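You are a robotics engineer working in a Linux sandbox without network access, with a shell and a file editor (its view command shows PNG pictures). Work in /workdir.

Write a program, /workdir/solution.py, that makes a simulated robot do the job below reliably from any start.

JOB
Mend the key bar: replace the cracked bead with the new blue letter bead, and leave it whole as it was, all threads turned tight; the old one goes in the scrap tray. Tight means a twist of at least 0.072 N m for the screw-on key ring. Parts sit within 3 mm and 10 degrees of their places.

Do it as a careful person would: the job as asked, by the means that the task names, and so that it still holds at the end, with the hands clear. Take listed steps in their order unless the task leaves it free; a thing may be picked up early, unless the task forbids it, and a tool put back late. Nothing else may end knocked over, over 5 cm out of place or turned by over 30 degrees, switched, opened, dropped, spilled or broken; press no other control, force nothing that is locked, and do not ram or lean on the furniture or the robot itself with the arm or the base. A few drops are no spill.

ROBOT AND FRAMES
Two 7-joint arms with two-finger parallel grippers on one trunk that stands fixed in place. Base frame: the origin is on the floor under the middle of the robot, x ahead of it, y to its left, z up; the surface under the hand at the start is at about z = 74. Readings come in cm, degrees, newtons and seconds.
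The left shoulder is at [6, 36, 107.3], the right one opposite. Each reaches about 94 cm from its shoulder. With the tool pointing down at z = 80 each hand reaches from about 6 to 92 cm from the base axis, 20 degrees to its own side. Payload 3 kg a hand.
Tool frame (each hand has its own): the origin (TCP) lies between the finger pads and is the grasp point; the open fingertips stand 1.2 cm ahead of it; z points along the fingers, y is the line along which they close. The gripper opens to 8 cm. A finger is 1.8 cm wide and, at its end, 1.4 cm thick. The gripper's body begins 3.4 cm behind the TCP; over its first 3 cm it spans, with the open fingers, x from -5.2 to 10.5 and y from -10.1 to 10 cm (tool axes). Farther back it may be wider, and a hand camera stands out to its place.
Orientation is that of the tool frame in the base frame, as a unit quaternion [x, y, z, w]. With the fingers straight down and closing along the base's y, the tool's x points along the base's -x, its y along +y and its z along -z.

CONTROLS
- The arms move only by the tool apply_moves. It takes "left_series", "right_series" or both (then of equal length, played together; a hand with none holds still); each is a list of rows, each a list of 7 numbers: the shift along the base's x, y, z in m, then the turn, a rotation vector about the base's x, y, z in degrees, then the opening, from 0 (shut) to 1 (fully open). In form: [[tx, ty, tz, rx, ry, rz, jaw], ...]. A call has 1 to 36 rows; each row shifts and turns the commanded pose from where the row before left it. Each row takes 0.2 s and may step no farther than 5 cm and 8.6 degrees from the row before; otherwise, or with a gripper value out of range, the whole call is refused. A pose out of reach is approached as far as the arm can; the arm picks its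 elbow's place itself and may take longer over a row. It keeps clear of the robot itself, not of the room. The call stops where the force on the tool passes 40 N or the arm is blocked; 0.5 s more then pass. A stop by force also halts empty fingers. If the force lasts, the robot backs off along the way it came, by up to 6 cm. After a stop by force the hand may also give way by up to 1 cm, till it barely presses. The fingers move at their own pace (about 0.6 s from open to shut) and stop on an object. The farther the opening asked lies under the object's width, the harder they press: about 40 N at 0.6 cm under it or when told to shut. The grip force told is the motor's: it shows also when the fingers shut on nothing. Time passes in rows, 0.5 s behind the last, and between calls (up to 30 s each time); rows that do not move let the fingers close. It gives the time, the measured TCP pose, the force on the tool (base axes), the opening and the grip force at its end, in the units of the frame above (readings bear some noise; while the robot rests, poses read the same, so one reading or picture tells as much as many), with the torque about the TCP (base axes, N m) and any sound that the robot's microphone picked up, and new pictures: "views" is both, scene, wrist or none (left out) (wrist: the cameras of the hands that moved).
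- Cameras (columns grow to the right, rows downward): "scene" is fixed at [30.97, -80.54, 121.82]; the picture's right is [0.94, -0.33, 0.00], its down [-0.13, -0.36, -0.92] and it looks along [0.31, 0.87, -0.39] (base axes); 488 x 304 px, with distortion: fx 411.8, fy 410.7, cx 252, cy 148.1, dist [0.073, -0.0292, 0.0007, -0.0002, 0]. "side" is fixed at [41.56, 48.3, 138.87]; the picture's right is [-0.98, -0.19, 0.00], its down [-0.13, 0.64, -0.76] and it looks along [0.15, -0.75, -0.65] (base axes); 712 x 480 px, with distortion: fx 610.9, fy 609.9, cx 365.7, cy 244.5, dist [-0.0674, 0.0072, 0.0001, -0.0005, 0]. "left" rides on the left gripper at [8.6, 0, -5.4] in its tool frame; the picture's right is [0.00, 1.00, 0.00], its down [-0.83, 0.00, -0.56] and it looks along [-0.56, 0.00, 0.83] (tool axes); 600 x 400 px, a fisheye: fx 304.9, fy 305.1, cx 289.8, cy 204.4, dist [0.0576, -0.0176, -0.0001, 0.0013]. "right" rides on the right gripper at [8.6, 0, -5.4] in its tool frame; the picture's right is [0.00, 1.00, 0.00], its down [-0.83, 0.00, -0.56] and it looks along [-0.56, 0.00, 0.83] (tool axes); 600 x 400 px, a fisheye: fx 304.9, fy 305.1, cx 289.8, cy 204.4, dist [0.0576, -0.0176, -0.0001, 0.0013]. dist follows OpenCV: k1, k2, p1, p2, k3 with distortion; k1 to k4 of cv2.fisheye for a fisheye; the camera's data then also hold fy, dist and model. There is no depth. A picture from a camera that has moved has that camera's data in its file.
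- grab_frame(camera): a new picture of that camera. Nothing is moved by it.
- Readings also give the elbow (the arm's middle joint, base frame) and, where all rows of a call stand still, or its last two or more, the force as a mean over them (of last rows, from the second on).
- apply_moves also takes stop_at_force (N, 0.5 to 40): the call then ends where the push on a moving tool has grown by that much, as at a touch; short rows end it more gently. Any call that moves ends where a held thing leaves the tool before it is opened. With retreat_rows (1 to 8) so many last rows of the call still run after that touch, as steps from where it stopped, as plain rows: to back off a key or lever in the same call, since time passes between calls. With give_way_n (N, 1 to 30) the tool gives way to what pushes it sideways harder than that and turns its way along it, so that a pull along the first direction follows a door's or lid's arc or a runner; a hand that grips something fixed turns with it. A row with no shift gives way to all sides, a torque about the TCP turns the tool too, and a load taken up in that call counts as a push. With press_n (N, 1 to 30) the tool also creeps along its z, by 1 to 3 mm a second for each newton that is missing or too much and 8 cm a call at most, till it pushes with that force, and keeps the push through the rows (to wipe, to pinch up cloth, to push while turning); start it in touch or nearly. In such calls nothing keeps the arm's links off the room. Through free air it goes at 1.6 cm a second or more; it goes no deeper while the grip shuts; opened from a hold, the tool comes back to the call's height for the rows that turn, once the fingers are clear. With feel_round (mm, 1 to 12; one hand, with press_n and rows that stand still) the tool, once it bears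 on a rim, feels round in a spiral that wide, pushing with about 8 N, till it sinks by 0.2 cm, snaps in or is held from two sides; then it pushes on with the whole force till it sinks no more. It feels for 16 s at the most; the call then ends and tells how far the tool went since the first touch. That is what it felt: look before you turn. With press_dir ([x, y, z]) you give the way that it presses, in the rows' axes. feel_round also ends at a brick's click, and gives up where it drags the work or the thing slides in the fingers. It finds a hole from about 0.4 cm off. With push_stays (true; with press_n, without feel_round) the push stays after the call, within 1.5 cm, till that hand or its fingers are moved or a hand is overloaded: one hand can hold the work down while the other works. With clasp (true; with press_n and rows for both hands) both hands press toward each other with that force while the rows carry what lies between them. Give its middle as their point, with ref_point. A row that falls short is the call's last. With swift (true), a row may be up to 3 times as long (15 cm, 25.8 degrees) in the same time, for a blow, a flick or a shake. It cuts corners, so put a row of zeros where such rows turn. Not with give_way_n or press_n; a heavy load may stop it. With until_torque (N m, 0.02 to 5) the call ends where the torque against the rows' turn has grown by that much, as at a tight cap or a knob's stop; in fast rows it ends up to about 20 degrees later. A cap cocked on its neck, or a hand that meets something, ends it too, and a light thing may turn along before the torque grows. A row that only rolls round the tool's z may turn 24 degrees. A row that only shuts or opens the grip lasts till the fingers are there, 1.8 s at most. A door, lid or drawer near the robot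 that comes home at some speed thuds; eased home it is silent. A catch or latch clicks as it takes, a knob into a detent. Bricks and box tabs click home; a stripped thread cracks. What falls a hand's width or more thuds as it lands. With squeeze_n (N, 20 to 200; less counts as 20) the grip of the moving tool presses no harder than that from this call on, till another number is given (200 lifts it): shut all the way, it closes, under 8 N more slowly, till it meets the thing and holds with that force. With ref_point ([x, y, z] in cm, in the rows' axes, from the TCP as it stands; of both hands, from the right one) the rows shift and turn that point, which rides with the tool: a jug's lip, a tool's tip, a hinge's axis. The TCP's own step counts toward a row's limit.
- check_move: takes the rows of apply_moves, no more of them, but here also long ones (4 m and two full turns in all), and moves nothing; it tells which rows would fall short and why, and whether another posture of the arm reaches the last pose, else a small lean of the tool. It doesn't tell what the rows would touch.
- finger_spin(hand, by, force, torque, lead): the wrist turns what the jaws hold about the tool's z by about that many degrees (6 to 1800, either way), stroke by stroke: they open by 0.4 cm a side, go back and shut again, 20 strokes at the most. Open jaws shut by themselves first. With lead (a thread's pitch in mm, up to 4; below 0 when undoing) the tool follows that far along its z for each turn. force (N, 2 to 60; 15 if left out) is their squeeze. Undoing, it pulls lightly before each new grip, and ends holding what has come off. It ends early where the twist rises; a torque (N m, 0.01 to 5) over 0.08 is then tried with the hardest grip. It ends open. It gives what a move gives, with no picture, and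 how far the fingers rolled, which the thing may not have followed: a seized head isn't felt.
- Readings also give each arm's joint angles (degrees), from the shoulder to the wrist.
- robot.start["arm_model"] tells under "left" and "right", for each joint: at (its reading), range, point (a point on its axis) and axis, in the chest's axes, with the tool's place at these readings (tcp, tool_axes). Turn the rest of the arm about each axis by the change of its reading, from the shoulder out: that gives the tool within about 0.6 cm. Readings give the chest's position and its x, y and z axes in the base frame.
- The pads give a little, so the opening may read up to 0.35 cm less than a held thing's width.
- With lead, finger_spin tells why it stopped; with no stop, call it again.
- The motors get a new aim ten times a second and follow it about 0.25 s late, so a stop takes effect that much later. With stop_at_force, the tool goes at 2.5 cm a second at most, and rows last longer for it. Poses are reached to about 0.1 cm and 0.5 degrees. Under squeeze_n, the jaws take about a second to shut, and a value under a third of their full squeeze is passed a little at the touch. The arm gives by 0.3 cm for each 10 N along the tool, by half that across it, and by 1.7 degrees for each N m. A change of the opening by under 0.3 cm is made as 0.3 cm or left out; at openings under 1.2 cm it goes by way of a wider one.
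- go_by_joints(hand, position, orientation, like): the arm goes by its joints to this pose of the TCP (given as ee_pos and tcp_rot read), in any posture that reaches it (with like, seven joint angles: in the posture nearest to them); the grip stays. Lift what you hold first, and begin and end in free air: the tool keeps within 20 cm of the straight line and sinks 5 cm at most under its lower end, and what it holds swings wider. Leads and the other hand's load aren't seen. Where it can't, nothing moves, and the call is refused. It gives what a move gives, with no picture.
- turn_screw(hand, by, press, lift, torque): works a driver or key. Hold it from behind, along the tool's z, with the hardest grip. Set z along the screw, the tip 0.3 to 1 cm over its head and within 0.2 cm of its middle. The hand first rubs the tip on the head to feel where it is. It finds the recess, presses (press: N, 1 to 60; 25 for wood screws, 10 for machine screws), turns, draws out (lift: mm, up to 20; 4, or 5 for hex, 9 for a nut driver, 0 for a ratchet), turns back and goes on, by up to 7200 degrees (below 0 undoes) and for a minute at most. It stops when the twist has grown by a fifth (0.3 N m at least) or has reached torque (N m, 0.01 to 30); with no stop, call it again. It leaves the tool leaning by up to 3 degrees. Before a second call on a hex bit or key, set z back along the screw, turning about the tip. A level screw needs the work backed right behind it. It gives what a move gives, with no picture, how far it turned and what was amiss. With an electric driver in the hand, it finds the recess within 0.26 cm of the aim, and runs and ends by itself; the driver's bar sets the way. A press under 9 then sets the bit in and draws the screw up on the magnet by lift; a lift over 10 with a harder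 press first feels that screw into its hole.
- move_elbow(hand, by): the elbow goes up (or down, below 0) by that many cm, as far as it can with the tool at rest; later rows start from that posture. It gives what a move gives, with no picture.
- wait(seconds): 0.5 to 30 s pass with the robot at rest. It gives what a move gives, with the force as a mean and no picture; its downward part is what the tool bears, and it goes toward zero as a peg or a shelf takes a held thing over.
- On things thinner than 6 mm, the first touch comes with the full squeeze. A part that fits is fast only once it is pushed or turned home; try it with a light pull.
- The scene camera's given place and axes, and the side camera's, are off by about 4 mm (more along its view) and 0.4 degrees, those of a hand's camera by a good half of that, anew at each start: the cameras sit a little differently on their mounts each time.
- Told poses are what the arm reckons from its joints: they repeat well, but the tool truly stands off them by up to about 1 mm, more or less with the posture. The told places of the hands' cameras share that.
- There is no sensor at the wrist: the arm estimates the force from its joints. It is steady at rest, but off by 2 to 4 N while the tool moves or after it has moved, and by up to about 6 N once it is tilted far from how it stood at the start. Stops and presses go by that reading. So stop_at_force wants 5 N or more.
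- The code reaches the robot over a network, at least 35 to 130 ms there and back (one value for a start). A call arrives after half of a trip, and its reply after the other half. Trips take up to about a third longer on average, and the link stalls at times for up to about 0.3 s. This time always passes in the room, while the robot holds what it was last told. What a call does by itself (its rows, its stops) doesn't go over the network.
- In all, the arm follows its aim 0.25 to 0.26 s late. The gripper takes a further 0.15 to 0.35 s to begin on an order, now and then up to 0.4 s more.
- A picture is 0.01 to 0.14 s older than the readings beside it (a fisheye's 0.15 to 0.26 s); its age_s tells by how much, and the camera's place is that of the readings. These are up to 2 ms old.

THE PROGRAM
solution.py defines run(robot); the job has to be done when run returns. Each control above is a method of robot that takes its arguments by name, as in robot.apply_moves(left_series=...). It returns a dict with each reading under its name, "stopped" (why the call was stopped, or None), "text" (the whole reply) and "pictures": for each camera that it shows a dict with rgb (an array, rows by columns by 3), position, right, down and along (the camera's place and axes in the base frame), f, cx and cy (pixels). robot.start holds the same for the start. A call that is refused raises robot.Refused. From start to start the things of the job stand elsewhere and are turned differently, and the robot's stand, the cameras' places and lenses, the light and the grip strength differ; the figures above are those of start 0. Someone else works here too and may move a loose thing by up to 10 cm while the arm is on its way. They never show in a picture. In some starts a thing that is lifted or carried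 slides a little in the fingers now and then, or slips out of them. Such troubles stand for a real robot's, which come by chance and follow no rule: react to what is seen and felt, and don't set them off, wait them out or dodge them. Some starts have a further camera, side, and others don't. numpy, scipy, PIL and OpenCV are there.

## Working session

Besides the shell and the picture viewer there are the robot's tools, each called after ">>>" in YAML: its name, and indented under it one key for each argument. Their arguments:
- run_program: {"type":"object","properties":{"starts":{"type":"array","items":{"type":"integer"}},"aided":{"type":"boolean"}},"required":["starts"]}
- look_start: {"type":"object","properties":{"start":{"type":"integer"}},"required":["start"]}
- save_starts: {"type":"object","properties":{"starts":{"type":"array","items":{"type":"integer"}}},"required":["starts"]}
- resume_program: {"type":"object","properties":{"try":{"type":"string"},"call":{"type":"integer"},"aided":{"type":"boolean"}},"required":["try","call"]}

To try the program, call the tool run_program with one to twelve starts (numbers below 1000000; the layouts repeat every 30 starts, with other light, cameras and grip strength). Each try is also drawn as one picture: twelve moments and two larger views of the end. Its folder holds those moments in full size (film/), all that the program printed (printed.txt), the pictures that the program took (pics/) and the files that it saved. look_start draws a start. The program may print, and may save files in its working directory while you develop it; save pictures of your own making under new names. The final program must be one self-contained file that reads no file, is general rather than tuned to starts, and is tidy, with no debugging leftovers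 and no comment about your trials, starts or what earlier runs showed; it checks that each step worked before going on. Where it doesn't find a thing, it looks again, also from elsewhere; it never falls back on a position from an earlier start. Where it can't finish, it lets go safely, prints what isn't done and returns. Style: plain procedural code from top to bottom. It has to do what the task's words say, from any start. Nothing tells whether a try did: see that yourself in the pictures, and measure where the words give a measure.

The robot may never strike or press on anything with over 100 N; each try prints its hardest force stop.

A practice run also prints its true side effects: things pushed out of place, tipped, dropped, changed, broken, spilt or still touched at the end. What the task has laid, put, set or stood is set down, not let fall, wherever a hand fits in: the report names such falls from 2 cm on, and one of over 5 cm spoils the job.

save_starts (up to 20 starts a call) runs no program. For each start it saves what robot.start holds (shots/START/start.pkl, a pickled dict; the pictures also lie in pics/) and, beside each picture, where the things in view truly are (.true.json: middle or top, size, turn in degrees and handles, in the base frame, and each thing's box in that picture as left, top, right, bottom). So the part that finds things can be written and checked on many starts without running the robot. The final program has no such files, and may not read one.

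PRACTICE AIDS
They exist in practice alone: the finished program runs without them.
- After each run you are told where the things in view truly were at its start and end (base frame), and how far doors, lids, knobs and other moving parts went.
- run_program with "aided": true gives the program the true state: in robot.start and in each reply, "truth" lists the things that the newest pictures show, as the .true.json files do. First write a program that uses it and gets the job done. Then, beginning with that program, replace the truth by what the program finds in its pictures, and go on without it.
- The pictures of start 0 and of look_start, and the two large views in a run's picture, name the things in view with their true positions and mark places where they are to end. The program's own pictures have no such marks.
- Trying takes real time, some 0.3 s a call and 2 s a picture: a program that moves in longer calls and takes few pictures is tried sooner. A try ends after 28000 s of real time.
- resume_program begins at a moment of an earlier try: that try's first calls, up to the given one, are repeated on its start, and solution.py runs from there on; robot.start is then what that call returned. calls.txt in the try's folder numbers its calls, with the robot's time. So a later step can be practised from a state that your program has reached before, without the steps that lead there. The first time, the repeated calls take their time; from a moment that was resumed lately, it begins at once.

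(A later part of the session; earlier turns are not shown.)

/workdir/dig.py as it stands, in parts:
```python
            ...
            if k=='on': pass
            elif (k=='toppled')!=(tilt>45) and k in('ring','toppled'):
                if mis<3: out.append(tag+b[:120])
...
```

>>> run_program:
  starts: [45,48,50,53,54,55,56,58,59,30,39,65]
  aided: true

```text
start 45: the program ran to its end; ended at 808 s after 614 calls; force stops 0; side effects: none; picture: runs/044_start45/film.png
truly, at the start (base frame, cm): bead bar middle [63.5, -16.5, 81.0], turned -90.0 degrees; flower bead middle [63.5, -16.5, 77.6], turned -90.0 degrees; letter bead middle [63.5, -16.5, 78.8], turned -90.0 degrees; letter bead middle [63.5, -16.5, 80.2], turned -90.0 degrees; letter bead middle [63.5, -16.5, 81.6], turned -90.0 degrees; letter bead middle [59.7, -30.9, 75.6], turned -159.0 degrees; letter bead middle [63.5, -16.5, 84.4], turned -90.0 degrees; star bead middle [63.6, -16.5, 85.5], turned -90.0 degrees; screw-on key ring middle [63.5, -16.6, 88.0], turned -90.0 degrees; cracked bead middle [63.5, -16.5, 83.0], turned -90.0 degrees; scrap tray top [61.5, 3.5, 74.4], turned -90.0 degrees; spare bead middle [56.8, -33.1, 75.6], turned -89.0 degrees; spare bead middle [56.7, -42.3, 75.6], turned -86.0 degrees; felt bead board middle [56.7, -40.0, 74.5], turned -90.0 degrees; capsule cup middle [50.5, -54.0, 75.3], turned -90.0 degrees; capsule cup middle [60.0, -54.0, 75.3], turned -90.0 degrees
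truly, at the end (base frame, cm): bead bar middle [63.5, -16.5, 81.0], turned -90.0 degrees; flower bead middle [63.5, -16.5, 77.6], turned -90.0 degrees; letter bead middle [63.5, -16.5, 78.8], turned -90.0 degrees; letter bead middle [63.5, -16.5, 80.2], turned -90.0 degrees; letter bead middle [63.5, -16.5, 81.6], turned -90.0 degrees; letter bead middle [63.5, -16.5, 83.0], turned -91.0 degrees; letter bead middle [63.5, -16.5, 84.4], turned -90.0 degrees; star bead middle [63.7, -16.6, 85.5], turned -91.0 degrees; screw-on key ring middle [63.5, -16.6, 88.0], turned -87.0 degrees; cracked bead middle [61.2, 3.5, 75.1], turned 179.0 degrees; scrap tray top [61.5, 3.5, 74.4], turned -90.0 degrees; spare bead middle [56.8, -33.1, 75.6], turned -89.0 degrees; spare bead middle [56.7, -42.3, 75.6], turned -86.0 degrees; felt bead board middle [56.7, -40.0, 74.5], turned -90.0 degrees; capsule cup middle [50.5, -54.0, 75.3], turned -90.0 degrees; capsule cup middle [60.0, -54.0, 75.3], turned -90.0 degrees
The key bar is mended.

start 48: the program ran to its end; ended at 327 s after 271 calls; force stops 0; side effects: kb cracked on the floor; kb cracked was dropped, not set down; picture: runs/044_start48/film.png
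truly, at the start (base frame, cm): flower bead middle [73.5, -1.5, 77.6], turned -90.0 degrees; letter bead middle [73.5, -1.5, 78.8], turned -90.0 degrees; letter bead middle [73.5, -1.5, 80.2], turned -90.0 degrees; letter bead middle [73.5, -1.5, 81.6], turned -90.0 degrees; letter bead middle [63.5, -3.1, 74.7], turned -93.0 degrees; letter bead middle [73.5, -1.5, 84.4], turned -90.0 degrees; star bead middle [73.6, -1.5, 85.5], turned -90.0 degrees; screw-on key ring middle [73.5, -1.6, 88.0], turned -90.0 degrees; cracked bead middle [73.5, -1.5, 83.0], turned -90.0 degrees; scrap tray top [71.5, 18.5, 74.4], turned -90.0 degrees; scrap tray middle [71.5, 18.5, 75.1], turned -90.0 degrees; spare bead middle [70.5, -14.6, 75.6], turned -89.0 degrees; spare bead middle [70.5, -23.8, 75.6], turned -86.0 degrees; felt bead board middle [70.5, -21.5, 74.5], turned -90.0 degrees; capsule cup middle [60.5, -39.0, 75.3], turned -90.0 degrees
truly, at the end (base frame, cm): bead bar middle [73.5, -1.5, 81.0], turned -86.0 degrees; flower bead middle [73.5, -1.5, 77.6], turned -86.0 degrees; letter bead middle [73.5, -1.5, 78.8], turned -86.0 degrees; letter bead middle [73.5, -1.5, 80.2], turned -86.0 degrees; letter bead middle [73.5, -1.5, 81.6], turned -86.0 degrees; letter bead middle [63.5, -3.1, 74.7], turned -93.0 degrees; letter bead middle [62.0, 5.6, 74.7], turned -88.0 degrees; star bead middle [67.4, 2.9, 74.4], turned -58.0 degrees; screw-on key ring middle [66.6, 10.0, 76.0], turned -7.0 degrees; cracked bead middle [35.6, -16.9, 0.7], turned 180.0 degrees; scrap tray top [71.5, 18.5, 74.4], turned -90.0 degrees; capsule cup middle [60.5, -39.0, 75.3], turned -90.0 degrees; capsule cup middle [59.5, -47.5, 75.3], turned -90.0 degrees; capsule cup middle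 [70.0, -39.0, 75.3], turned -90.0 degrees
Stopped: the cracked bead is not to be found.
Not done: lay it in the scrap tray; thread the new bead; put the red bead back; put the star bead back; screw the key ring on tight; turn the beads in line.

start 50: the program ran to its end; ended at 743 s after 559 calls; force stops 0; side effects: none; picture: runs/044_start50/film.png
truly, at the start (base frame, cm): bead bar middle [73.5, -11.5, 81.0], turned -90.0 degrees; flower bead middle [73.5, -11.5, 77.6], turned -90.0 degrees; letter bead middle [73.5, -11.5, 78.8], turned -90.0 degrees; letter bead middle [73.5, -11.5, 80.2], turned -90.0 degrees; letter bead middle [73.5, -11.5, 81.6], turned -90.0 degrees; letter bead middle [66.5, -13.4, 74.7], turned -115.0 degrees; letter bead middle [73.5, -11.5, 84.4], turned -90.0 degrees; star bead middle [73.6, -11.5, 85.5], turned -90.0 degrees; screw-on key ring middle [73.5, -11.6, 88.0], turned -90.0 degrees; cracked bead middle [73.5, -11.5, 83.0], turned -90.0 degrees; scrap tray top [71.5, 8.5, 74.4], turned -90.0 degrees; scrap tray middle [71.5, 8.5, 75.1], turned -90.0 degrees; spare bead middle [70.5, -24.6, 75.6], turned -89.0 degrees; spare bead middle [70.5, -33.8, 75.6], turned -86.0 degrees; felt bead board middle [70.5, -31.5, 74.5], turned -90.0 degrees; capsule cup middle [60.5, -49.0, 75.3], turned -90.0 degrees
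truly, at the end (base frame, cm): bead bar middle [73.5, -11.5, 81.0], turned -90.0 degrees; flower bead middle [73.5, -11.5, 77.6], turned -90.0 degrees; letter bead middle [73.5, -11.5, 78.8], turned -90.0 degrees; letter bead middle [73.5, -11.5, 80.2], turned -90.0 degrees; letter bead middle [73.5, -11.5, 81.6], turned -90.0 degrees; letter bead middle [73.5, -11.5, 83.0], turned 0.0 degrees; letter bead middle [73.5, -11.5, 84.4], turned -90.0 degrees; star bead middle [73.6, -11.4, 85.5], turned -19.0 degrees; screw-on key ring middle [73.5, -11.6, 88.0], turned -89.0 degrees; cracked bead middle [71.4, 8.7, 75.1], turned -179.0 degrees; scrap tray top [71.5, 8.5, 74.4], turned -90.0 degrees; capsule cup middle [60.5, -49.0, 75.3], turned -90.0 degrees; capsule cup middle [59.5, -57.5, 75.3], turned -90.0 degrees; spare bead middle [70.5, -33.8, 75.6], turned -86.0 degrees
The key bar is mended.

start 53: the program ran to its end; ended at 679 s after 490 calls; force stops 0; side effects: none; picture: runs/044_start53/film.png
truly, at the start (base frame, cm): bead bar middle [63.5, -21.5, 81.0], turned -90.0 degrees; flower bead middle [63.5, -21.5, 77.6], turned -90.0 degrees; letter bead middle [63.5, -21.5, 78.8], turned -90.0 degrees; letter bead middle [63.5, -21.5, 80.2], turned -90.0 degrees; letter bead middle [63.5, -21.5, 81.6], turned -90.0 degrees; letter bead middle [57.8, -14.7, 74.7], turned 159.0 degrees; letter bead middle [63.5, -21.5, 84.4], turned -90.0 degrees; star bead middle [63.6, -21.5, 85.5], turned -90.0 degrees; screw-on key ring middle [63.5, -21.6, 88.0], turned -90.0 degrees; cracked bead middle [63.5, -21.5, 83.0], turned -90.0 degrees; scrap tray top [72.1, -22.9, 74.4], turned -172.0 degrees; spare bead middle [60.5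, -34.6, 75.6], turned -89.0 degrees; spare bead middle [60.5, -43.8, 75.6], turned -86.0 degrees; felt bead board middle [60.5, -41.5, 74.5], turned -90.0 degrees; capsule cup middle [50.5, -59.0, 75.3], turned -90.0 degrees
truly, at the end (base frame, cm): bead bar middle [63.5, -21.5, 81.0], turned -91.0 degrees; flower bead middle [63.5, -21.5, 77.6], turned -91.0 degrees; letter bead middle [63.5, -21.5, 78.8], turned -91.0 degrees; letter bead middle [63.5, -21.5, 80.2], turned -91.0 degrees; letter bead middle [63.5, -21.5, 81.6], turned -91.0 degrees; letter bead middle [63.5, -21.5, 83.0], turned -90.0 degrees; letter bead middle [63.5, -21.5, 84.4], turned -92.0 degrees; star bead middle [63.7, -21.5, 85.5], turned -86.0 degrees; screw-on key ring middle [63.5, -21.5, 88.0], turned -93.0 degrees; cracked bead middle [71.9, -23.0, 75.1], turned -160.0 degrees; scrap tray top [72.1, -22.9, 74.4], turned -172.0 degrees; spare bead middle [60.5, -34.6, 75.6], turned -89.0 degrees; spare bead middle [60.5, -43.8, 75.6], turned -86.0 degrees; felt bead board middle [60.5, -41.5, 74.5], turned -90.0 degrees; capsule cup middle [50.5, -59.0, 75.3], turned -90.0 degrees
The key bar is mended.

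start 54: the program ran to its end; ended at 638 s after 472 calls; force stops 0; side effects: none; picture: runs/044_start54/film.png
truly, at the start (base frame, cm): flower bead middle [63.5, -6.5, 77.6], turned -90.0 degrees; letter bead middle [63.5, -6.5, 78.8], turned -90.0 degrees; letter bead middle [63.5, -6.5, 80.2], turned -90.0 degrees; letter bead middle [63.5, -6.5, 81.6], turned -90.0 degrees; letter bead middle [74.3, -25.1, 75.6], turned 96.0 degrees; letter bead middle [63.5, -6.5, 84.4], turned -90.0 degrees; star bead middle [63.6, -6.5, 85.5], turned -90.0 degrees; screw-on key ring middle [63.5, -6.6, 88.0], turned -90.0 degrees; cracked bead middle [63.5, -6.5, 83.0], turned -90.0 degrees; scrap tray top [71.3, -3.7, 74.4], turned 114.0 degrees; spare bead middle [65.0, -18.4, 75.6], turned -83.0 degrees; spare bead middle [66.0, -27.6, 75.6], turned -80.0 degrees; felt bead board middle [65.8, -25.3, 74.5], turned -84.0 degrees; capsule cup middle [50.5, -44.0, 75.3], turned -90.0 degrees; capsule cup middle [60.0, -44.0, 75.3], turned -90.0 degrees
truly, at the end (base frame, cm): flower bead middle [63.5, -6.5, 77.6], turned -91.0 degrees; letter bead middle [63.5, -6.5, 78.8], turned -91.0 degrees; letter bead middle [63.5, -6.5, 80.2], turned -91.0 degrees; letter bead middle [63.5, -6.5, 81.6], turned -90.0 degrees; letter bead middle [63.5, -6.5, 83.0], turned -180.0 degrees; letter bead middle [63.5, -6.5, 84.4], turned -90.0 degrees; star bead middle [63.6, -6.5, 85.5], turned -89.0 degrees; screw-on key ring middle [63.5, -6.5, 88.0], turned -88.0 degrees; cracked bead middle [71.1, -3.8, 75.1], turned 175.0 degrees; scrap tray top [71.3, -3.7, 74.4], turned 114.0 degrees; capsule cup middle [50.5, -44.0, 75.3], turned -90.0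 degrees; capsule cup middle [49.5, -52.5, 75.3], turned -90.0 degrees; capsule cup middle [60.0, -44.0, 75.3], turned -90.0 degrees; capsule cup middle [59.0, -52.5, 75.3], turned -90.0 degrees; spare bead middle [66.0, -27.6, 75.6], turned -80.0 degrees; felt bead board middle [65.8, -25.3, 74.5], turned -84.0 degrees
The key bar is mended.

start 55: the program ran to its end; ended at 652 s after 459 calls; force stops 0; side effects: none; picture: runs/044_start55/film.png
truly, at the start (base frame, cm): bead bar middle [73.5, -11.5, 81.0], turned -90.0 degrees; flower bead middle [73.5, -11.5, 77.6], turned -90.0 degrees; letter bead middle [73.5, -11.5, 78.8], turned -90.0 degrees; letter bead middle [73.5, -11.5, 80.2], turned -90.0 degrees; letter bead middle [73.5, -11.5, 81.6], turned -90.0 degrees; letter bead middle [72.4, -34.2, 75.6], turned -13.0 degrees; letter bead middle [73.5, -11.5, 84.4], turned -90.0 degrees; star bead middle [73.6, -11.5, 85.5], turned -90.0 degrees; screw-on key ring middle [73.5, -11.6, 88.0], turned -90.0 degrees; cracked bead middle [73.5, -11.5, 83.0], turned -90.0 degrees; scrap tray top [71.5, 8.5, 74.4], turned -90.0 degrees; scrap tray middle [71.5, 8.5, 75.1], turned -90.0 degrees; spare bead middle [67.0, -31.9, 75.6], turned -63.0 degrees; spare bead middle [63.3, -23.4, 75.6], turned -66.0 degrees; capsule cup middle [60.5, -49.0, 75.3], turned -90.0 degrees; felt bead board middle [66.1, -29.7, 74.5], turned -67.0 degrees
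truly, at the end (base frame, cm): bead bar middle [73.5, -11.5, 81.0], turned -90.0 degrees; flower bead middle [73.5, -11.5, 77.6], turned -90.0 degrees; letter bead middle [73.5, -11.5, 78.8], turned -90.0 degrees; letter bead middle [73.5, -11.5, 80.2], turned -90.0 degrees; letter bead middle [73.5, -11.5, 81.6], turned -90.0 degrees; letter bead middle [73.5, -11.5, 83.0], turned 1.0 degrees; letter bead middle [73.5, -11.5, 84.4], turned -89.0 degrees; star bead middle [73.6, -11.5, 85.5], turned -88.0 degrees; screw-on key ring middle [73.5, -11.5, 88.0], turned -93.0 degrees; cracked bead middle [71.2, 8.6, 75.1], turned 179.0 degrees; scrap tray top [71.5, 8.5, 74.4], turned -90.0 degrees; capsule cup middle [60.5, -49.0, 75.3], turned -90.0 degrees; spare bead middle [63.3, -23.4, 75.6], turned -66.0 degrees; spare bead middle [67.0, -31.9, 75.6], turned -63.0 degrees; felt bead board middle [66.1, -29.7, 74.5], turned -67.0 degrees; capsule cup middle [59.5, -57.5, 75.3], turned -90.0 degrees
The key bar is mended.

start 56: the program ran to its end; ended at 677 s after 496 calls; force stops 0; side effects: none; picture: runs/044_start56/film.png
truly, at the start (base frame, cm): bead bar middle [63.5, -16.5, 81.0], turned -90.0 degrees; flower bead middle [63.5, -16.5, 77.6], turned -90.0 degrees; letter bead middle [63.5, -16.5, 78.8], turned -90.0 degrees; letter bead middle [63.5, -16.5, 80.2], turned -90.0 degrees; letter bead middle [63.5, -16.5, 81.6], turned -90.0 degrees; letter bead middle [53.0, -33.8, 75.6], turned -11.0 degrees; letter bead middle [63.5, -16.5, 84.4], turned -90.0 degrees; star bead middle [63.6, -16.5, 85.5], turned -90.0 degrees; screw-on key ring middle [63.5, -16.6, 88.0], turned -90.0 degrees; cracked bead middle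 [63.5, -16.5, 83.0], turned -90.0 degrees; scrap tray top [61.5, 3.5, 74.4], turned -90.0 degrees; spare bead middle [56.1, -30.2, 75.6], turned -70.0 degrees; spare bead middle [59.1, -38.9, 75.6], turned -67.0 degrees; felt bead board middle [58.3, -36.7, 74.5], turned -71.0 degrees; scrap tray middle [61.5, 3.5, 75.1], turned -90.0 degrees; capsule cup middle [60.0, -54.0, 75.3], turned -90.0 degrees
truly, at the end (base frame, cm): bead bar middle [63.5, -16.5, 81.0], turned -91.0 degrees; flower bead middle [63.5, -16.5, 77.6], turned -89.0 degrees; letter bead middle [63.5, -16.5, 78.8], turned -89.0 degrees; letter bead middle [63.5, -16.5, 80.2], turned -89.0 degrees; letter bead middle [63.5, -16.5, 81.6], turned -89.0 degrees; letter bead middle [63.5, -16.6, 83.0], turned 0.0 degrees; letter bead middle [63.5, -16.6, 84.4], turned -90.0 degrees; star bead middle [63.6, -16.6, 85.5], turned -89.0 degrees; screw-on key ring middle [63.5, -16.6, 88.0], turned -90.0 degrees; cracked bead middle [61.3, 3.7, 75.1], turned 180.0 degrees; scrap tray top [61.5, 3.5, 74.4], turned -90.0 degrees; spare bead middle [56.1, -30.2, 75.6], turned -70.0 degrees; spare bead middle [59.1, -38.9, 75.6], turned -67.0 degrees; felt bead board middle [58.3, -36.7, 74.5], turned -71.0 degrees; capsule cup middle [50.5, -54.0, 75.3], turned -90.0 degrees; capsule cup middle [60.0, -54.0, 75.3], turned -90.0 degrees
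The key bar is mended.

start 58: the program ran to its end; ended at 744 s after 533 calls; force stops 0; side effects: none; picture: runs/044_start58/film.png
truly, at the start (base frame, cm): bead bar middle [58.5, -16.5, 81.0], turned -90.0 degrees; flower bead middle [58.5, -16.5, 77.6], turned -90.0 degrees; letter bead middle [58.5, -16.5, 78.8], turned -90.0 degrees; letter bead middle [58.5, -16.5, 80.2], turned -90.0 degrees; letter bead middle [58.5, -16.5, 81.6], turned -90.0 degrees; letter bead middle [53.5, -21.7, 74.7], turned 59.0 degrees; letter bead middle [58.5, -16.5, 84.4], turned -90.0 degrees; star bead middle [58.6, -16.5, 85.5], turned -90.0 degrees; screw-on key ring middle [58.5, -16.6, 88.0], turned -90.0 degrees; cracked bead middle [58.5, -16.5, 83.0], turned -90.0 degrees; scrap tray top [67.2, -16.3, 74.4], turned 88.0 degrees; spare bead middle [55.5, -38.8, 75.6], turned -86.0 degrees; felt bead board middle [55.5, -36.5, 74.5], turned -90.0 degrees; spare bead middle [55.5, -29.6, 75.6], turned -89.0 degrees; capsule cup middle [45.5, -54.0, 75.3], turned -90.0 degrees; capsule cup middle [55.0, -54.0, 75.3], turned -90.0 degrees
truly, at the end (base frame, cm): bead bar middle [58.5, -16.5, 81.0], turned -91.0 degrees; flower bead middle [58.5, -16.5, 77.6], turned -91.0 degrees; letter bead middle [58.5, -16.5, 78.8], turned -91.0 degrees; letter bead middle [58.5, -16.5, 80.2], turned -91.0 degrees; letter bead middle [58.5, -16.5, 81.6], turned -91.0 degrees; letter bead middle [58.5, -16.5, 83.0], turned 89.0 degrees; letter bead middle [58.5, -16.6, 84.4], turned -91.0 degrees; star bead middle [58.6, -16.6, 85.5], turned -89.0 degrees; screw-on key ring middle [58.5, -16.6, 88.0], turned -91.0 degrees; cracked bead middle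 [67.1, -16.2, 75.1], turned 150.0 degrees; scrap tray top [67.2, -16.3, 74.4], turned 88.0 degrees; spare bead middle [55.5, -38.8, 75.6], turned -86.0 degrees; spare bead middle [55.5, -29.6, 75.6], turned -89.0 degrees; felt bead board middle [55.5, -36.5, 74.5], turned -90.0 degrees; capsule cup middle [45.5, -54.0, 75.3], turned -90.0 degrees; capsule cup middle [55.0, -54.0, 75.3], turned -90.0 degrees
The key bar is mended.

start 59: the program ran to its end; ended at 659 s after 488 calls; force stops 0; side effects: none; picture: runs/044_start59/film.png
truly, at the start (base frame, cm): flower bead middle [73.5, -6.5, 77.6], turned -90.0 degrees; letter bead middle [73.5, -6.5, 78.8], turned -90.0 degrees; letter bead middle [73.5, -6.5, 80.2], turned -90.0 degrees; letter bead middle [73.5, -6.5, 81.6], turned -90.0 degrees; letter bead middle [60.8, -6.8, 74.7], turned 125.0 degrees; letter bead middle [73.5, -6.5, 84.4], turned -90.0 degrees; star bead middle [73.6, -6.5, 85.5], turned -90.0 degrees; screw-on key ring middle [73.5, -6.6, 88.0], turned -90.0 degrees; cracked bead middle [73.5, -6.5, 83.0], turned -90.0 degrees; scrap tray top [71.5, 13.5, 74.4], turned -90.0 degrees; scrap tray middle [71.5, 13.5, 75.1], turned -90.0 degrees; capsule cup middle [60.5, -44.0, 75.3], turned -90.0 degrees; spare bead middle [70.5, -28.8, 75.6], turned -86.0 degrees; felt bead board middle [70.5, -26.5, 74.5], turned -90.0 degrees; spare bead middle [70.5, -19.6, 75.6], turned -89.0 degrees; capsule cup middle [70.0, -44.0, 75.3], turned -90.0 degrees
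truly, at the end (base frame, cm): flower bead middle [73.5, -6.6, 77.6], turned -89.0 degrees; letter bead middle [73.5, -6.6, 78.8], turned -89.0 degrees; letter bead middle [73.5, -6.5, 80.2], turned -89.0 degrees; letter bead middle [73.5, -6.5, 81.6], turned -89.0 degrees; letter bead middle [73.5, -6.6, 83.0], turned 89.0 degrees; letter bead middle [73.5, -6.6, 84.4], turned -89.0 degrees; star bead middle [73.7, -6.6, 85.5], turned -89.0 degrees; screw-on key ring middle [73.5, -6.6, 88.0], turned -92.0 degrees; cracked bead middle [71.4, 13.5, 75.1], turned 180.0 degrees; scrap tray top [71.5, 13.5, 74.4], turned -90.0 degrees; capsule cup middle [60.5, -44.0, 75.3], turned -90.0 degrees; capsule cup middle [59.5, -52.5, 75.3], turned -90.0 degrees
The key bar is mended.

start 30: the program ran to its end; ended at 642 s after 471 calls; force stops 0; side effects: none; picture: runs/044_start30/film.png
truly, at the start (base frame, cm): bead bar middle [58.5, -16.5, 81.0], turned -90.0 degrees; flower bead middle [58.5, -16.5, 77.6], turned -90.0 degrees; letter bead middle [58.5, -16.5, 78.8], turned -90.0 degrees; letter bead middle [58.5, -16.5, 80.2], turned -90.0 degrees; letter bead middle [58.5, -16.5, 81.6], turned -90.0 degrees; letter bead middle [51.7, -9.2, 74.7], turned 65.0 degrees; letter bead middle [58.5, -16.5, 84.4], turned -90.0 degrees; star bead middle [58.6, -16.5, 85.5], turned -90.0 degrees; screw-on key ring middle [58.5, -16.6, 88.0], turned -90.0 degrees; cracked bead middle [58.5, -16.5, 83.0], turned -90.0 degrees; scrap tray top [56.5, 3.5, 74.4], turned -90.0 degrees; scrap tray middle [56.5, 3.5, 75.1], turned -90.0 degrees; leaflet middle [83.2, -17.0, 87.3], turned -95.0 degrees; spare bead middle [55.5, -38.8, 75.6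], turned -86.0 degrees; spare bead middle [55.5, -29.6, 75.6], turned -89.0 degrees; felt bead board middle [55.5, -36.5, 74.5], turned -90.0 degrees
truly, at the end (base frame, cm): bead bar middle [58.5, -16.5, 81.0], turned -90.0 degrees; flower bead middle [58.5, -16.5, 77.6], turned -89.0 degrees; letter bead middle [58.5, -16.5, 78.8], turned -89.0 degrees; letter bead middle [58.5, -16.5, 80.2], turned -89.0 degrees; letter bead middle [58.5, -16.5, 81.6], turned -89.0 degrees; letter bead middle [58.5, -16.5, 83.0], turned -179.0 degrees; letter bead middle [58.5, -16.5, 84.4], turned -90.0 degrees; star bead middle [58.7, -16.5, 85.5], turned -89.0 degrees; screw-on key ring middle [58.5, -16.5, 88.0], turned -92.0 degrees; cracked bead middle [56.4, 3.5, 75.1], turned -180.0 degrees; scrap tray top [56.5, 3.5, 74.4], turned -90.0 degrees; spare bead middle [55.5, -38.8, 75.6], turned -86.0 degrees; spare bead middle [55.5, -29.6, 75.6], turned -89.0 degrees; felt bead board middle [55.5, -36.5, 74.5], turned -90.0 degrees; capsule cup middle [45.5, -54.0, 75.3], turned -90.0 degrees; capsule cup middle [55.0, -54.0, 75.3], turned -90.0 degrees
The key bar is mended.

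start 39: the program ran to its end; ended at 735 s after 556 calls; force stops 0; side effects: none; picture: runs/044_start39/film.png
truly, at the start (base frame, cm): flower bead middle [78.5, -1.5, 77.6], turned -90.0 degrees; letter bead middle [78.5, -1.5, 78.8], turned -90.0 degrees; letter bead middle [78.5, -1.5, 80.2], turned -90.0 degrees; letter bead middle [78.5, -1.5, 81.6], turned -90.0 degrees; letter bead middle [71.7, -4.5, 74.7], turned 157.0 degrees; letter bead middle [78.5, -1.5, 84.4], turned -90.0 degrees; star bead middle [78.6, -1.5, 85.5], turned -90.0 degrees; screw-on key ring middle [78.5, -1.6, 88.0], turned -90.0 degrees; cracked bead middle [78.5, -1.5, 83.0], turned -90.0 degrees; scrap tray top [70.7, 4.7, 74.4], turned 62.0 degrees; scrap tray middle [70.7, 4.7, 75.1], turned 62.0 degrees; capsule cup middle [65.5, -39.0, 75.3], turned -90.0 degrees; spare bead middle [75.5, -23.8, 75.6], turned -86.0 degrees
truly, at the end (base frame, cm): flower bead middle [78.5, -1.5, 77.6], turned -87.0 degrees; letter bead middle [78.5, -1.5, 78.8], turned -87.0 degrees; letter bead middle [78.5, -1.5, 80.2], turned -87.0 degrees; letter bead middle [78.5, -1.5, 81.6], turned -87.0 degrees; letter bead middle [78.5, -1.5, 83.0], turned 180.0 degrees; letter bead middle [78.5, -1.5, 84.4], turned -90.0 degrees; star bead middle [78.7, -1.5, 85.5], turned -93.0 degrees; screw-on key ring middle [78.5, -1.5, 88.0], turned -95.0 degrees; cracked bead middle [70.6, 4.6, 75.1], turned 180.0 degrees; scrap tray top [70.7, 4.7, 74.4], turned 62.0 degrees; capsule cup middle [65.5, -39.0, 75.3], turned -90.0 degrees; capsule cup middle [64.5, -47.5, 75.3], turned -90.0 degrees
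The key bar is mended.

start 65: the program ran to its end; ended at 666 s after 485 calls; force stops 0; side effects: none; picture: runs/044_start65/film.png
truly, at the start (base frame, cm): bead bar middle [68.5, -16.5, 81.0], turned -90.0 degrees; flower bead middle [68.5, -16.5, 77.6], turned -90.0 degrees; letter bead middle [68.5, -16.5, 78.8], turned -90.0 degrees; letter bead middle [68.5, -16.5, 80.2], turned -90.0 degrees; letter bead middle [68.5, -16.5, 81.6], turned -90.0 degrees; letter bead middle [49.9, -31.6, 75.6], turned 93.0 degrees; letter bead middle [68.5, -16.5, 84.4], turned -90.0 degrees; star bead middle [68.6, -16.5, 85.5], turned -90.0 degrees; screw-on key ring middle [68.5, -16.6, 88.0], turned -90.0 degrees; cracked bead middle [68.5, -16.5, 83.0], turned -90.0 degrees; scrap tray top [66.5, 3.5, 74.4], turned -90.0 degrees; spare bead middle [62.3, -36.6, 75.6], turned -48.0 degrees; spare bead middle [56.6, -29.4, 75.6], turned -51.0 degrees; capsule cup middle [55.5, -54.0, 75.3], turned -90.0 degrees; felt bead board middle [60.9, -34.8, 74.5], turned -52.0 degrees; capsule cup middle [65.0, -54.0, 75.3], turned -90.0 degrees
truly, at the end (base frame, cm): bead bar middle [68.5, -16.5, 81.0], turned -90.0 degrees; flower bead middle [68.5, -16.5, 77.6], turned -91.0 degrees; letter bead middle [68.5, -16.5, 78.8], turned -91.0 degrees; letter bead middle [68.5, -16.5, 80.2], turned -91.0 degrees; letter bead middle [68.5, -16.5, 81.6], turned -91.0 degrees; letter bead middle [68.5, -16.5, 83.0], turned 88.0 degrees; letter bead middle [68.5, -16.5, 84.4], turned -1.0 degrees; star bead middle [68.5, -16.5, 85.5], turned -90.0 degrees; screw-on key ring middle [68.5, -16.5, 88.0], turned -90.0 degrees; cracked bead middle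 [66.4, 3.4, 75.1], turned -180.0 degrees; scrap tray top [66.5, 3.5, 74.4], turned -90.0 degrees; spare bead middle [56.6, -29.4, 75.6], turned -51.0 degrees; spare bead middle [62.3, -36.6, 75.6], turned -48.0 degrees; felt bead board middle [60.9, -34.8, 74.5], turned -52.0 degrees; capsule cup middle [55.5, -54.0, 75.3], turned -90.0 degrees
The key bar is mended.
```

```bash
cd /workdir; N=14 python3 dig.py 044
```

```text
044_start30  off2160 spin12@122 spin13@112 pr86/1.36 END b-90 f-89 l-89 l-89 l-89 l-179 l-90 s-89 s-92 642s | The key bar is mended.
     [335s#281] fit on edge [ 46.46 -22.01 72.88 141.56] 2.7 ERR [-0.14 -0.01 -1.12 46.56] tilt0
     [340s#288] fit on edge [ 46.55 -21.93 73.19 49.11] 4.7 ERR [ -0.05 0.07 -0.81 -45.89] tilt0
044_start39  off2160 spin12@109 spin13@99 pr86/1.38 ps80/2.24 pr100/1.38 END f-87 l-87 l-87 l-87 l180 l-90 s-93 s-95 735s | The key bar is mended.
     [370s#315] fit on edge [64.51 11.81 73.01 39.64] 2.7 ERR [ -0.09 -0.19 -0.99 -53.36] tilt0
     [376s#322] fit on edge [64.62 11.94 73.26 45.46] 4.5 ERR [ 0.02 -0.06 -0.74 -47.54] tilt0
044_start45  off2160 spin12@124 spin13@107 pr86/1.37 END b-90 f-90 l-90 l-90 l-90 l-91 l-90 s-91 s-87 808s | The key bar is mended.
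     [259s#214] fit new [ 59.69 -30.84 74.62 118.54] 1.3 ERR [-0.01 0.06 -0.28 7.54] tilt0
     [259s#214] nochoice 0 2.5 18
     [380s#330] fit on edge [ 54.4 -25.93 72.9 141.11] 2.9 ERR [-0.2 0.07 -1.1 47.11] tilt0
     [386s#337] fit on edge [ 54.33 -26.01 73.27 147.45] 4.4 ERR [-0.27 -0.01 -0.73 53.45] tilt0
     [447s#390] STOP the held thing left the tool; the comma ['heard: thud'] [61.12, -13.38, 89.47] [0.7, 1.3, 0.6]
     [449s#392] LOST ring [ 61.12 -13.34 89.47] HELD [ -1.12 1.54 -15.47] yaw11.0 tilt0
044_start48  off2160 END b-86 f-86 l-86 l-86 l-86 327s | Stopped: the cracked bead is not to be found. Not done: lay it in the scrap tray; thread the new bead; put the red bead back; put the star bead back; 
     [170s#144] STOP the held thing left the tool; the comma ['heard: thud'] [65.6, 3.49, 84.8] [-0.3, -0.9, -0.4]
     [172s#146] LOST star [65.59 3.51 84.81] HELD [ 1.81 -0.61 -10.81] yaw-58.0 tilt0
     [172s#147] setting star 9.45 [-0.4, -0.7, -0.4] HELD [ 1.81 -0.61 -10.81] yaw-58.0 tilt0
     [186s#161] fit on edge [67.33 2.88 72.93 30.44] 3.5 ERR [-0.07 -0.02 -1.07 88.44] tilt0
     [243s#205] STOP ['heard: thud, thud'] [35.52, -16.91, 75.68] [-0.5, -1.3, 0.7]
     [272s#231] fit cracked [73.04 1.28 75.95 -3.25] 5.1 ERR [37.44 18.18 75.95 -3.25] tilt0
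     [312s#259] fit cracked [72.98 1.24 75.94 -1.71] 5.0 ERR [37.38 18.14 75.94 -1.71] tilt0
044_start50  off2160 spin12@116 spin13@105 pr86/1.38 END b-90 f-90 l-90 l-90 l-90 l0 l-90 s-19 s-89 743s | The key bar is mended.
     [374s#320] fit on edge [ 61.5 -17.4 72.77 146.97] 2.6 ERR [-0.2 0.1 -1.23 52.97] tilt0
     [385s#333] fit on edge [ 69.14 -17.66 72.9 14.64] 2.2 ERR [ 0.04 -0.06 -1.1 -78.36] tilt0
     [395s#342] fit on edge [ 68.97 -17.77 73.3 158.95] 4.0 ERR [-0.13 -0.17 -0.7 65.95] tilt0
     [454s#395] LOST ring [67.47 -4.14 83.58] HELD [-1.87 2.04 -9.58] yaw2.0 tilt0
044_start53  off2160 spin12@112 spin13@103 pr85/1.38 END b-91 f-91 l-91 l-91 l-91 l-90 l-92 s-86 s-93 679s | The key bar is mended.
     [364s#302] fit on edge [ 60. -8.66 72.7 113.49] 2.6 ERR [-0.1 -0.16 -1.3 19.49] tilt0
     [370s#309] fit on edge [60.03 -8.48 73.2 48.31] 4.4 ERR [ -0.07 0.02 -0.8 -45.69] tilt0
044_start54  off2160 spin12@124 spin13@106 pr86/1.38 END f-91 l-91 l-91 l-90 l-180 l-90 s-89 s-88 638s | The key bar is mended.
     [334s#284] fit on edge [65.96 6.46 73.05 48.56] 3.1 ERR [ -0.14 -0.04 -0.95 -45.44] tilt0
     [340s#291] fit on edge [66.02 6.53 73.28 49.26] 4.6 ERR [ -0.08 0.03 -0.72 -44.74] tilt0
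044_start55  off2160 spin12@123 spin13@111 pr86/1.36 END b-90 f-90 l-90 l-90 l-90 l1 l-89 s-88 s-93 652s | The key bar is mended.
     [351s#284] fit on edge [ 61.36 -6.07 73.23 142.18] 2.6 ERR [-0.14 0.03 -0.77 48.18] tilt0
     [356s#291] fit on edge [61.46 -6.03 73.22 48.7 ] 4.3 ERR [ -0.04 0.07 -0.78 -45.3 ] tilt0
044_start56  off2160 spin12@122 spin13@104 pr86/1.38 END b-91 f-89 l-89 l-89 l-89 l0 l-90 s-89 s-90 677s | The key bar is mended.
     [360s#301] fit on edge [ 51.89 -22.8 73.13 141.75] 2.8 ERR [-0.21 0.1 -0.87 49.75] tilt0
     [366s#308] fit on edge [ 51.86 -22.9 73.39 145.7 ] 4.2 ERR [-0.24 -0. -0.61 53.7 ] tilt0
044_start58  off2160 spin12@126 spin13@111 pr85/1.38 END b-91 f-91 l-91 l-91 l-91 l89 l-91 s-89 s-91 744s | The key bar is mended.
     [410s#332] fit on edge [ 60.95 -3.56 72.93 142.37] 2.8 ERR [-0.15 -0.06 -1.07 50.37] tilt0
     [416s#339] fit on edge [61.04 -3.53 73.24 46.75] 4.1 ERR [ -0.06 -0.03 -0.76 -45.25] tilt0
044_start59  off2160 spin12@113 spin13@104 pr86/1.36 END f-89 l-89 l-89 l-89 l89 l-89 s-89 s-92 659s | The key bar is mended.
     [336s#284] fit on edge [ 61.97 -12.5 73.13 48.28] 3.0 ERR [ -0.13 -0.1 -0.87 -46.72] tilt0
     [341s#291] fit on edge [ 62.03 -12.34 73.18 51.44] 4.7 ERR [ -0.07 0.06 -0.82 -43.56] tilt0
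044_start65  off2160 spin12@112 spin13@104 pr85/1.39 END b-90 f-91 l-91 l-91 l-91 l88 l-1 s-90 s-90 666s | The key bar is mended.
     [360s#302] fit on edge [60.29 -6.12 73.24 47.94] 2.8 ERR [ -0.21 -0.12 -0.76 -45.06] tilt0
     [366s#309] fit on edge [60.31 -6.04 73.4 48.17] 4.3 ERR [ -0.19 -0.04 -0.6 -44.83] tilt0
```

```bash
cd /workdir; grep -n "tray\|choice\|cracked\|things\|lens" runs/044_start48/log.txt | sed 's/  */ /g' | cut -c1-170 | head -24; sed -i "s/if (k=='toppled')!=(tilt>45) and k in('ring','toppled'):/if k=='on': pass\n            elif (k=='toppled')!=(tilt>45) and k in('ring','toppled'):/" dig.py
```

```text
1:9 #9 lens [145. 145. 179.37] [ 0.08 -0.01 -0.11]
2:9 #9 tray [ 42.75 -25.95 74.4 90. ] 0.6
3:9 #9 things [([73. , -1.7])] (([89.12, 12.53]), ([0.99, 0.14])) [([63.17, -3.15]), ([72.79, -3.79]), ([72.65, 1.69])]
18:138 #119 choice 0 0.0 [ 66.46 10. 75.62 180. 0. ] 2.9 0.0
24:168 #143 choice 0 0.0 [62.46 5.5 75.36 92.56 0. ] 3.76 0.0
35:203 #178 choice 0 0.0 [61.92 5.51 75.45 92.45 0. ] 2.8600000000000003 0.0
37:220 #191 fit cracked [73.39 -1.45 82.09 92.55] 0.8 ERR [-0.11 0.05 -0.21 -1.45] tilt0
41:226 #195 gripped cracked 1.36 31.6 [73.47 -1.47 83.73] HELD [ 0.03 -0.03 -1.43] yaw-88.0 tilt0 BAR z75.2 yaw-86.0 tilt0
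42:232 #198 tray [ 35.5 -16.95 74.4 90. ] 0.64
43:232 #199 choice 0 0.0 [ 35.5 -16.95 75.85 0. 0. ] 2.1 0.0
44:241 #203 setting cracked -0.17 [-0.5, -1.3, 0.6] HELD [ 0.08 0.01 -1.48] yaw179.0 tilt0
46:272 #231 fit cracked [73.04 1.28 75.95 -3.25] 5.1 ERR [37.44 18.18 75.95 -3.25] tilt0
47:312 #259 fit cracked [72.98 1.24 75.94 -1.71] 5.0 ERR [37.38 18.14 75.94 -1.71] tilt0
```

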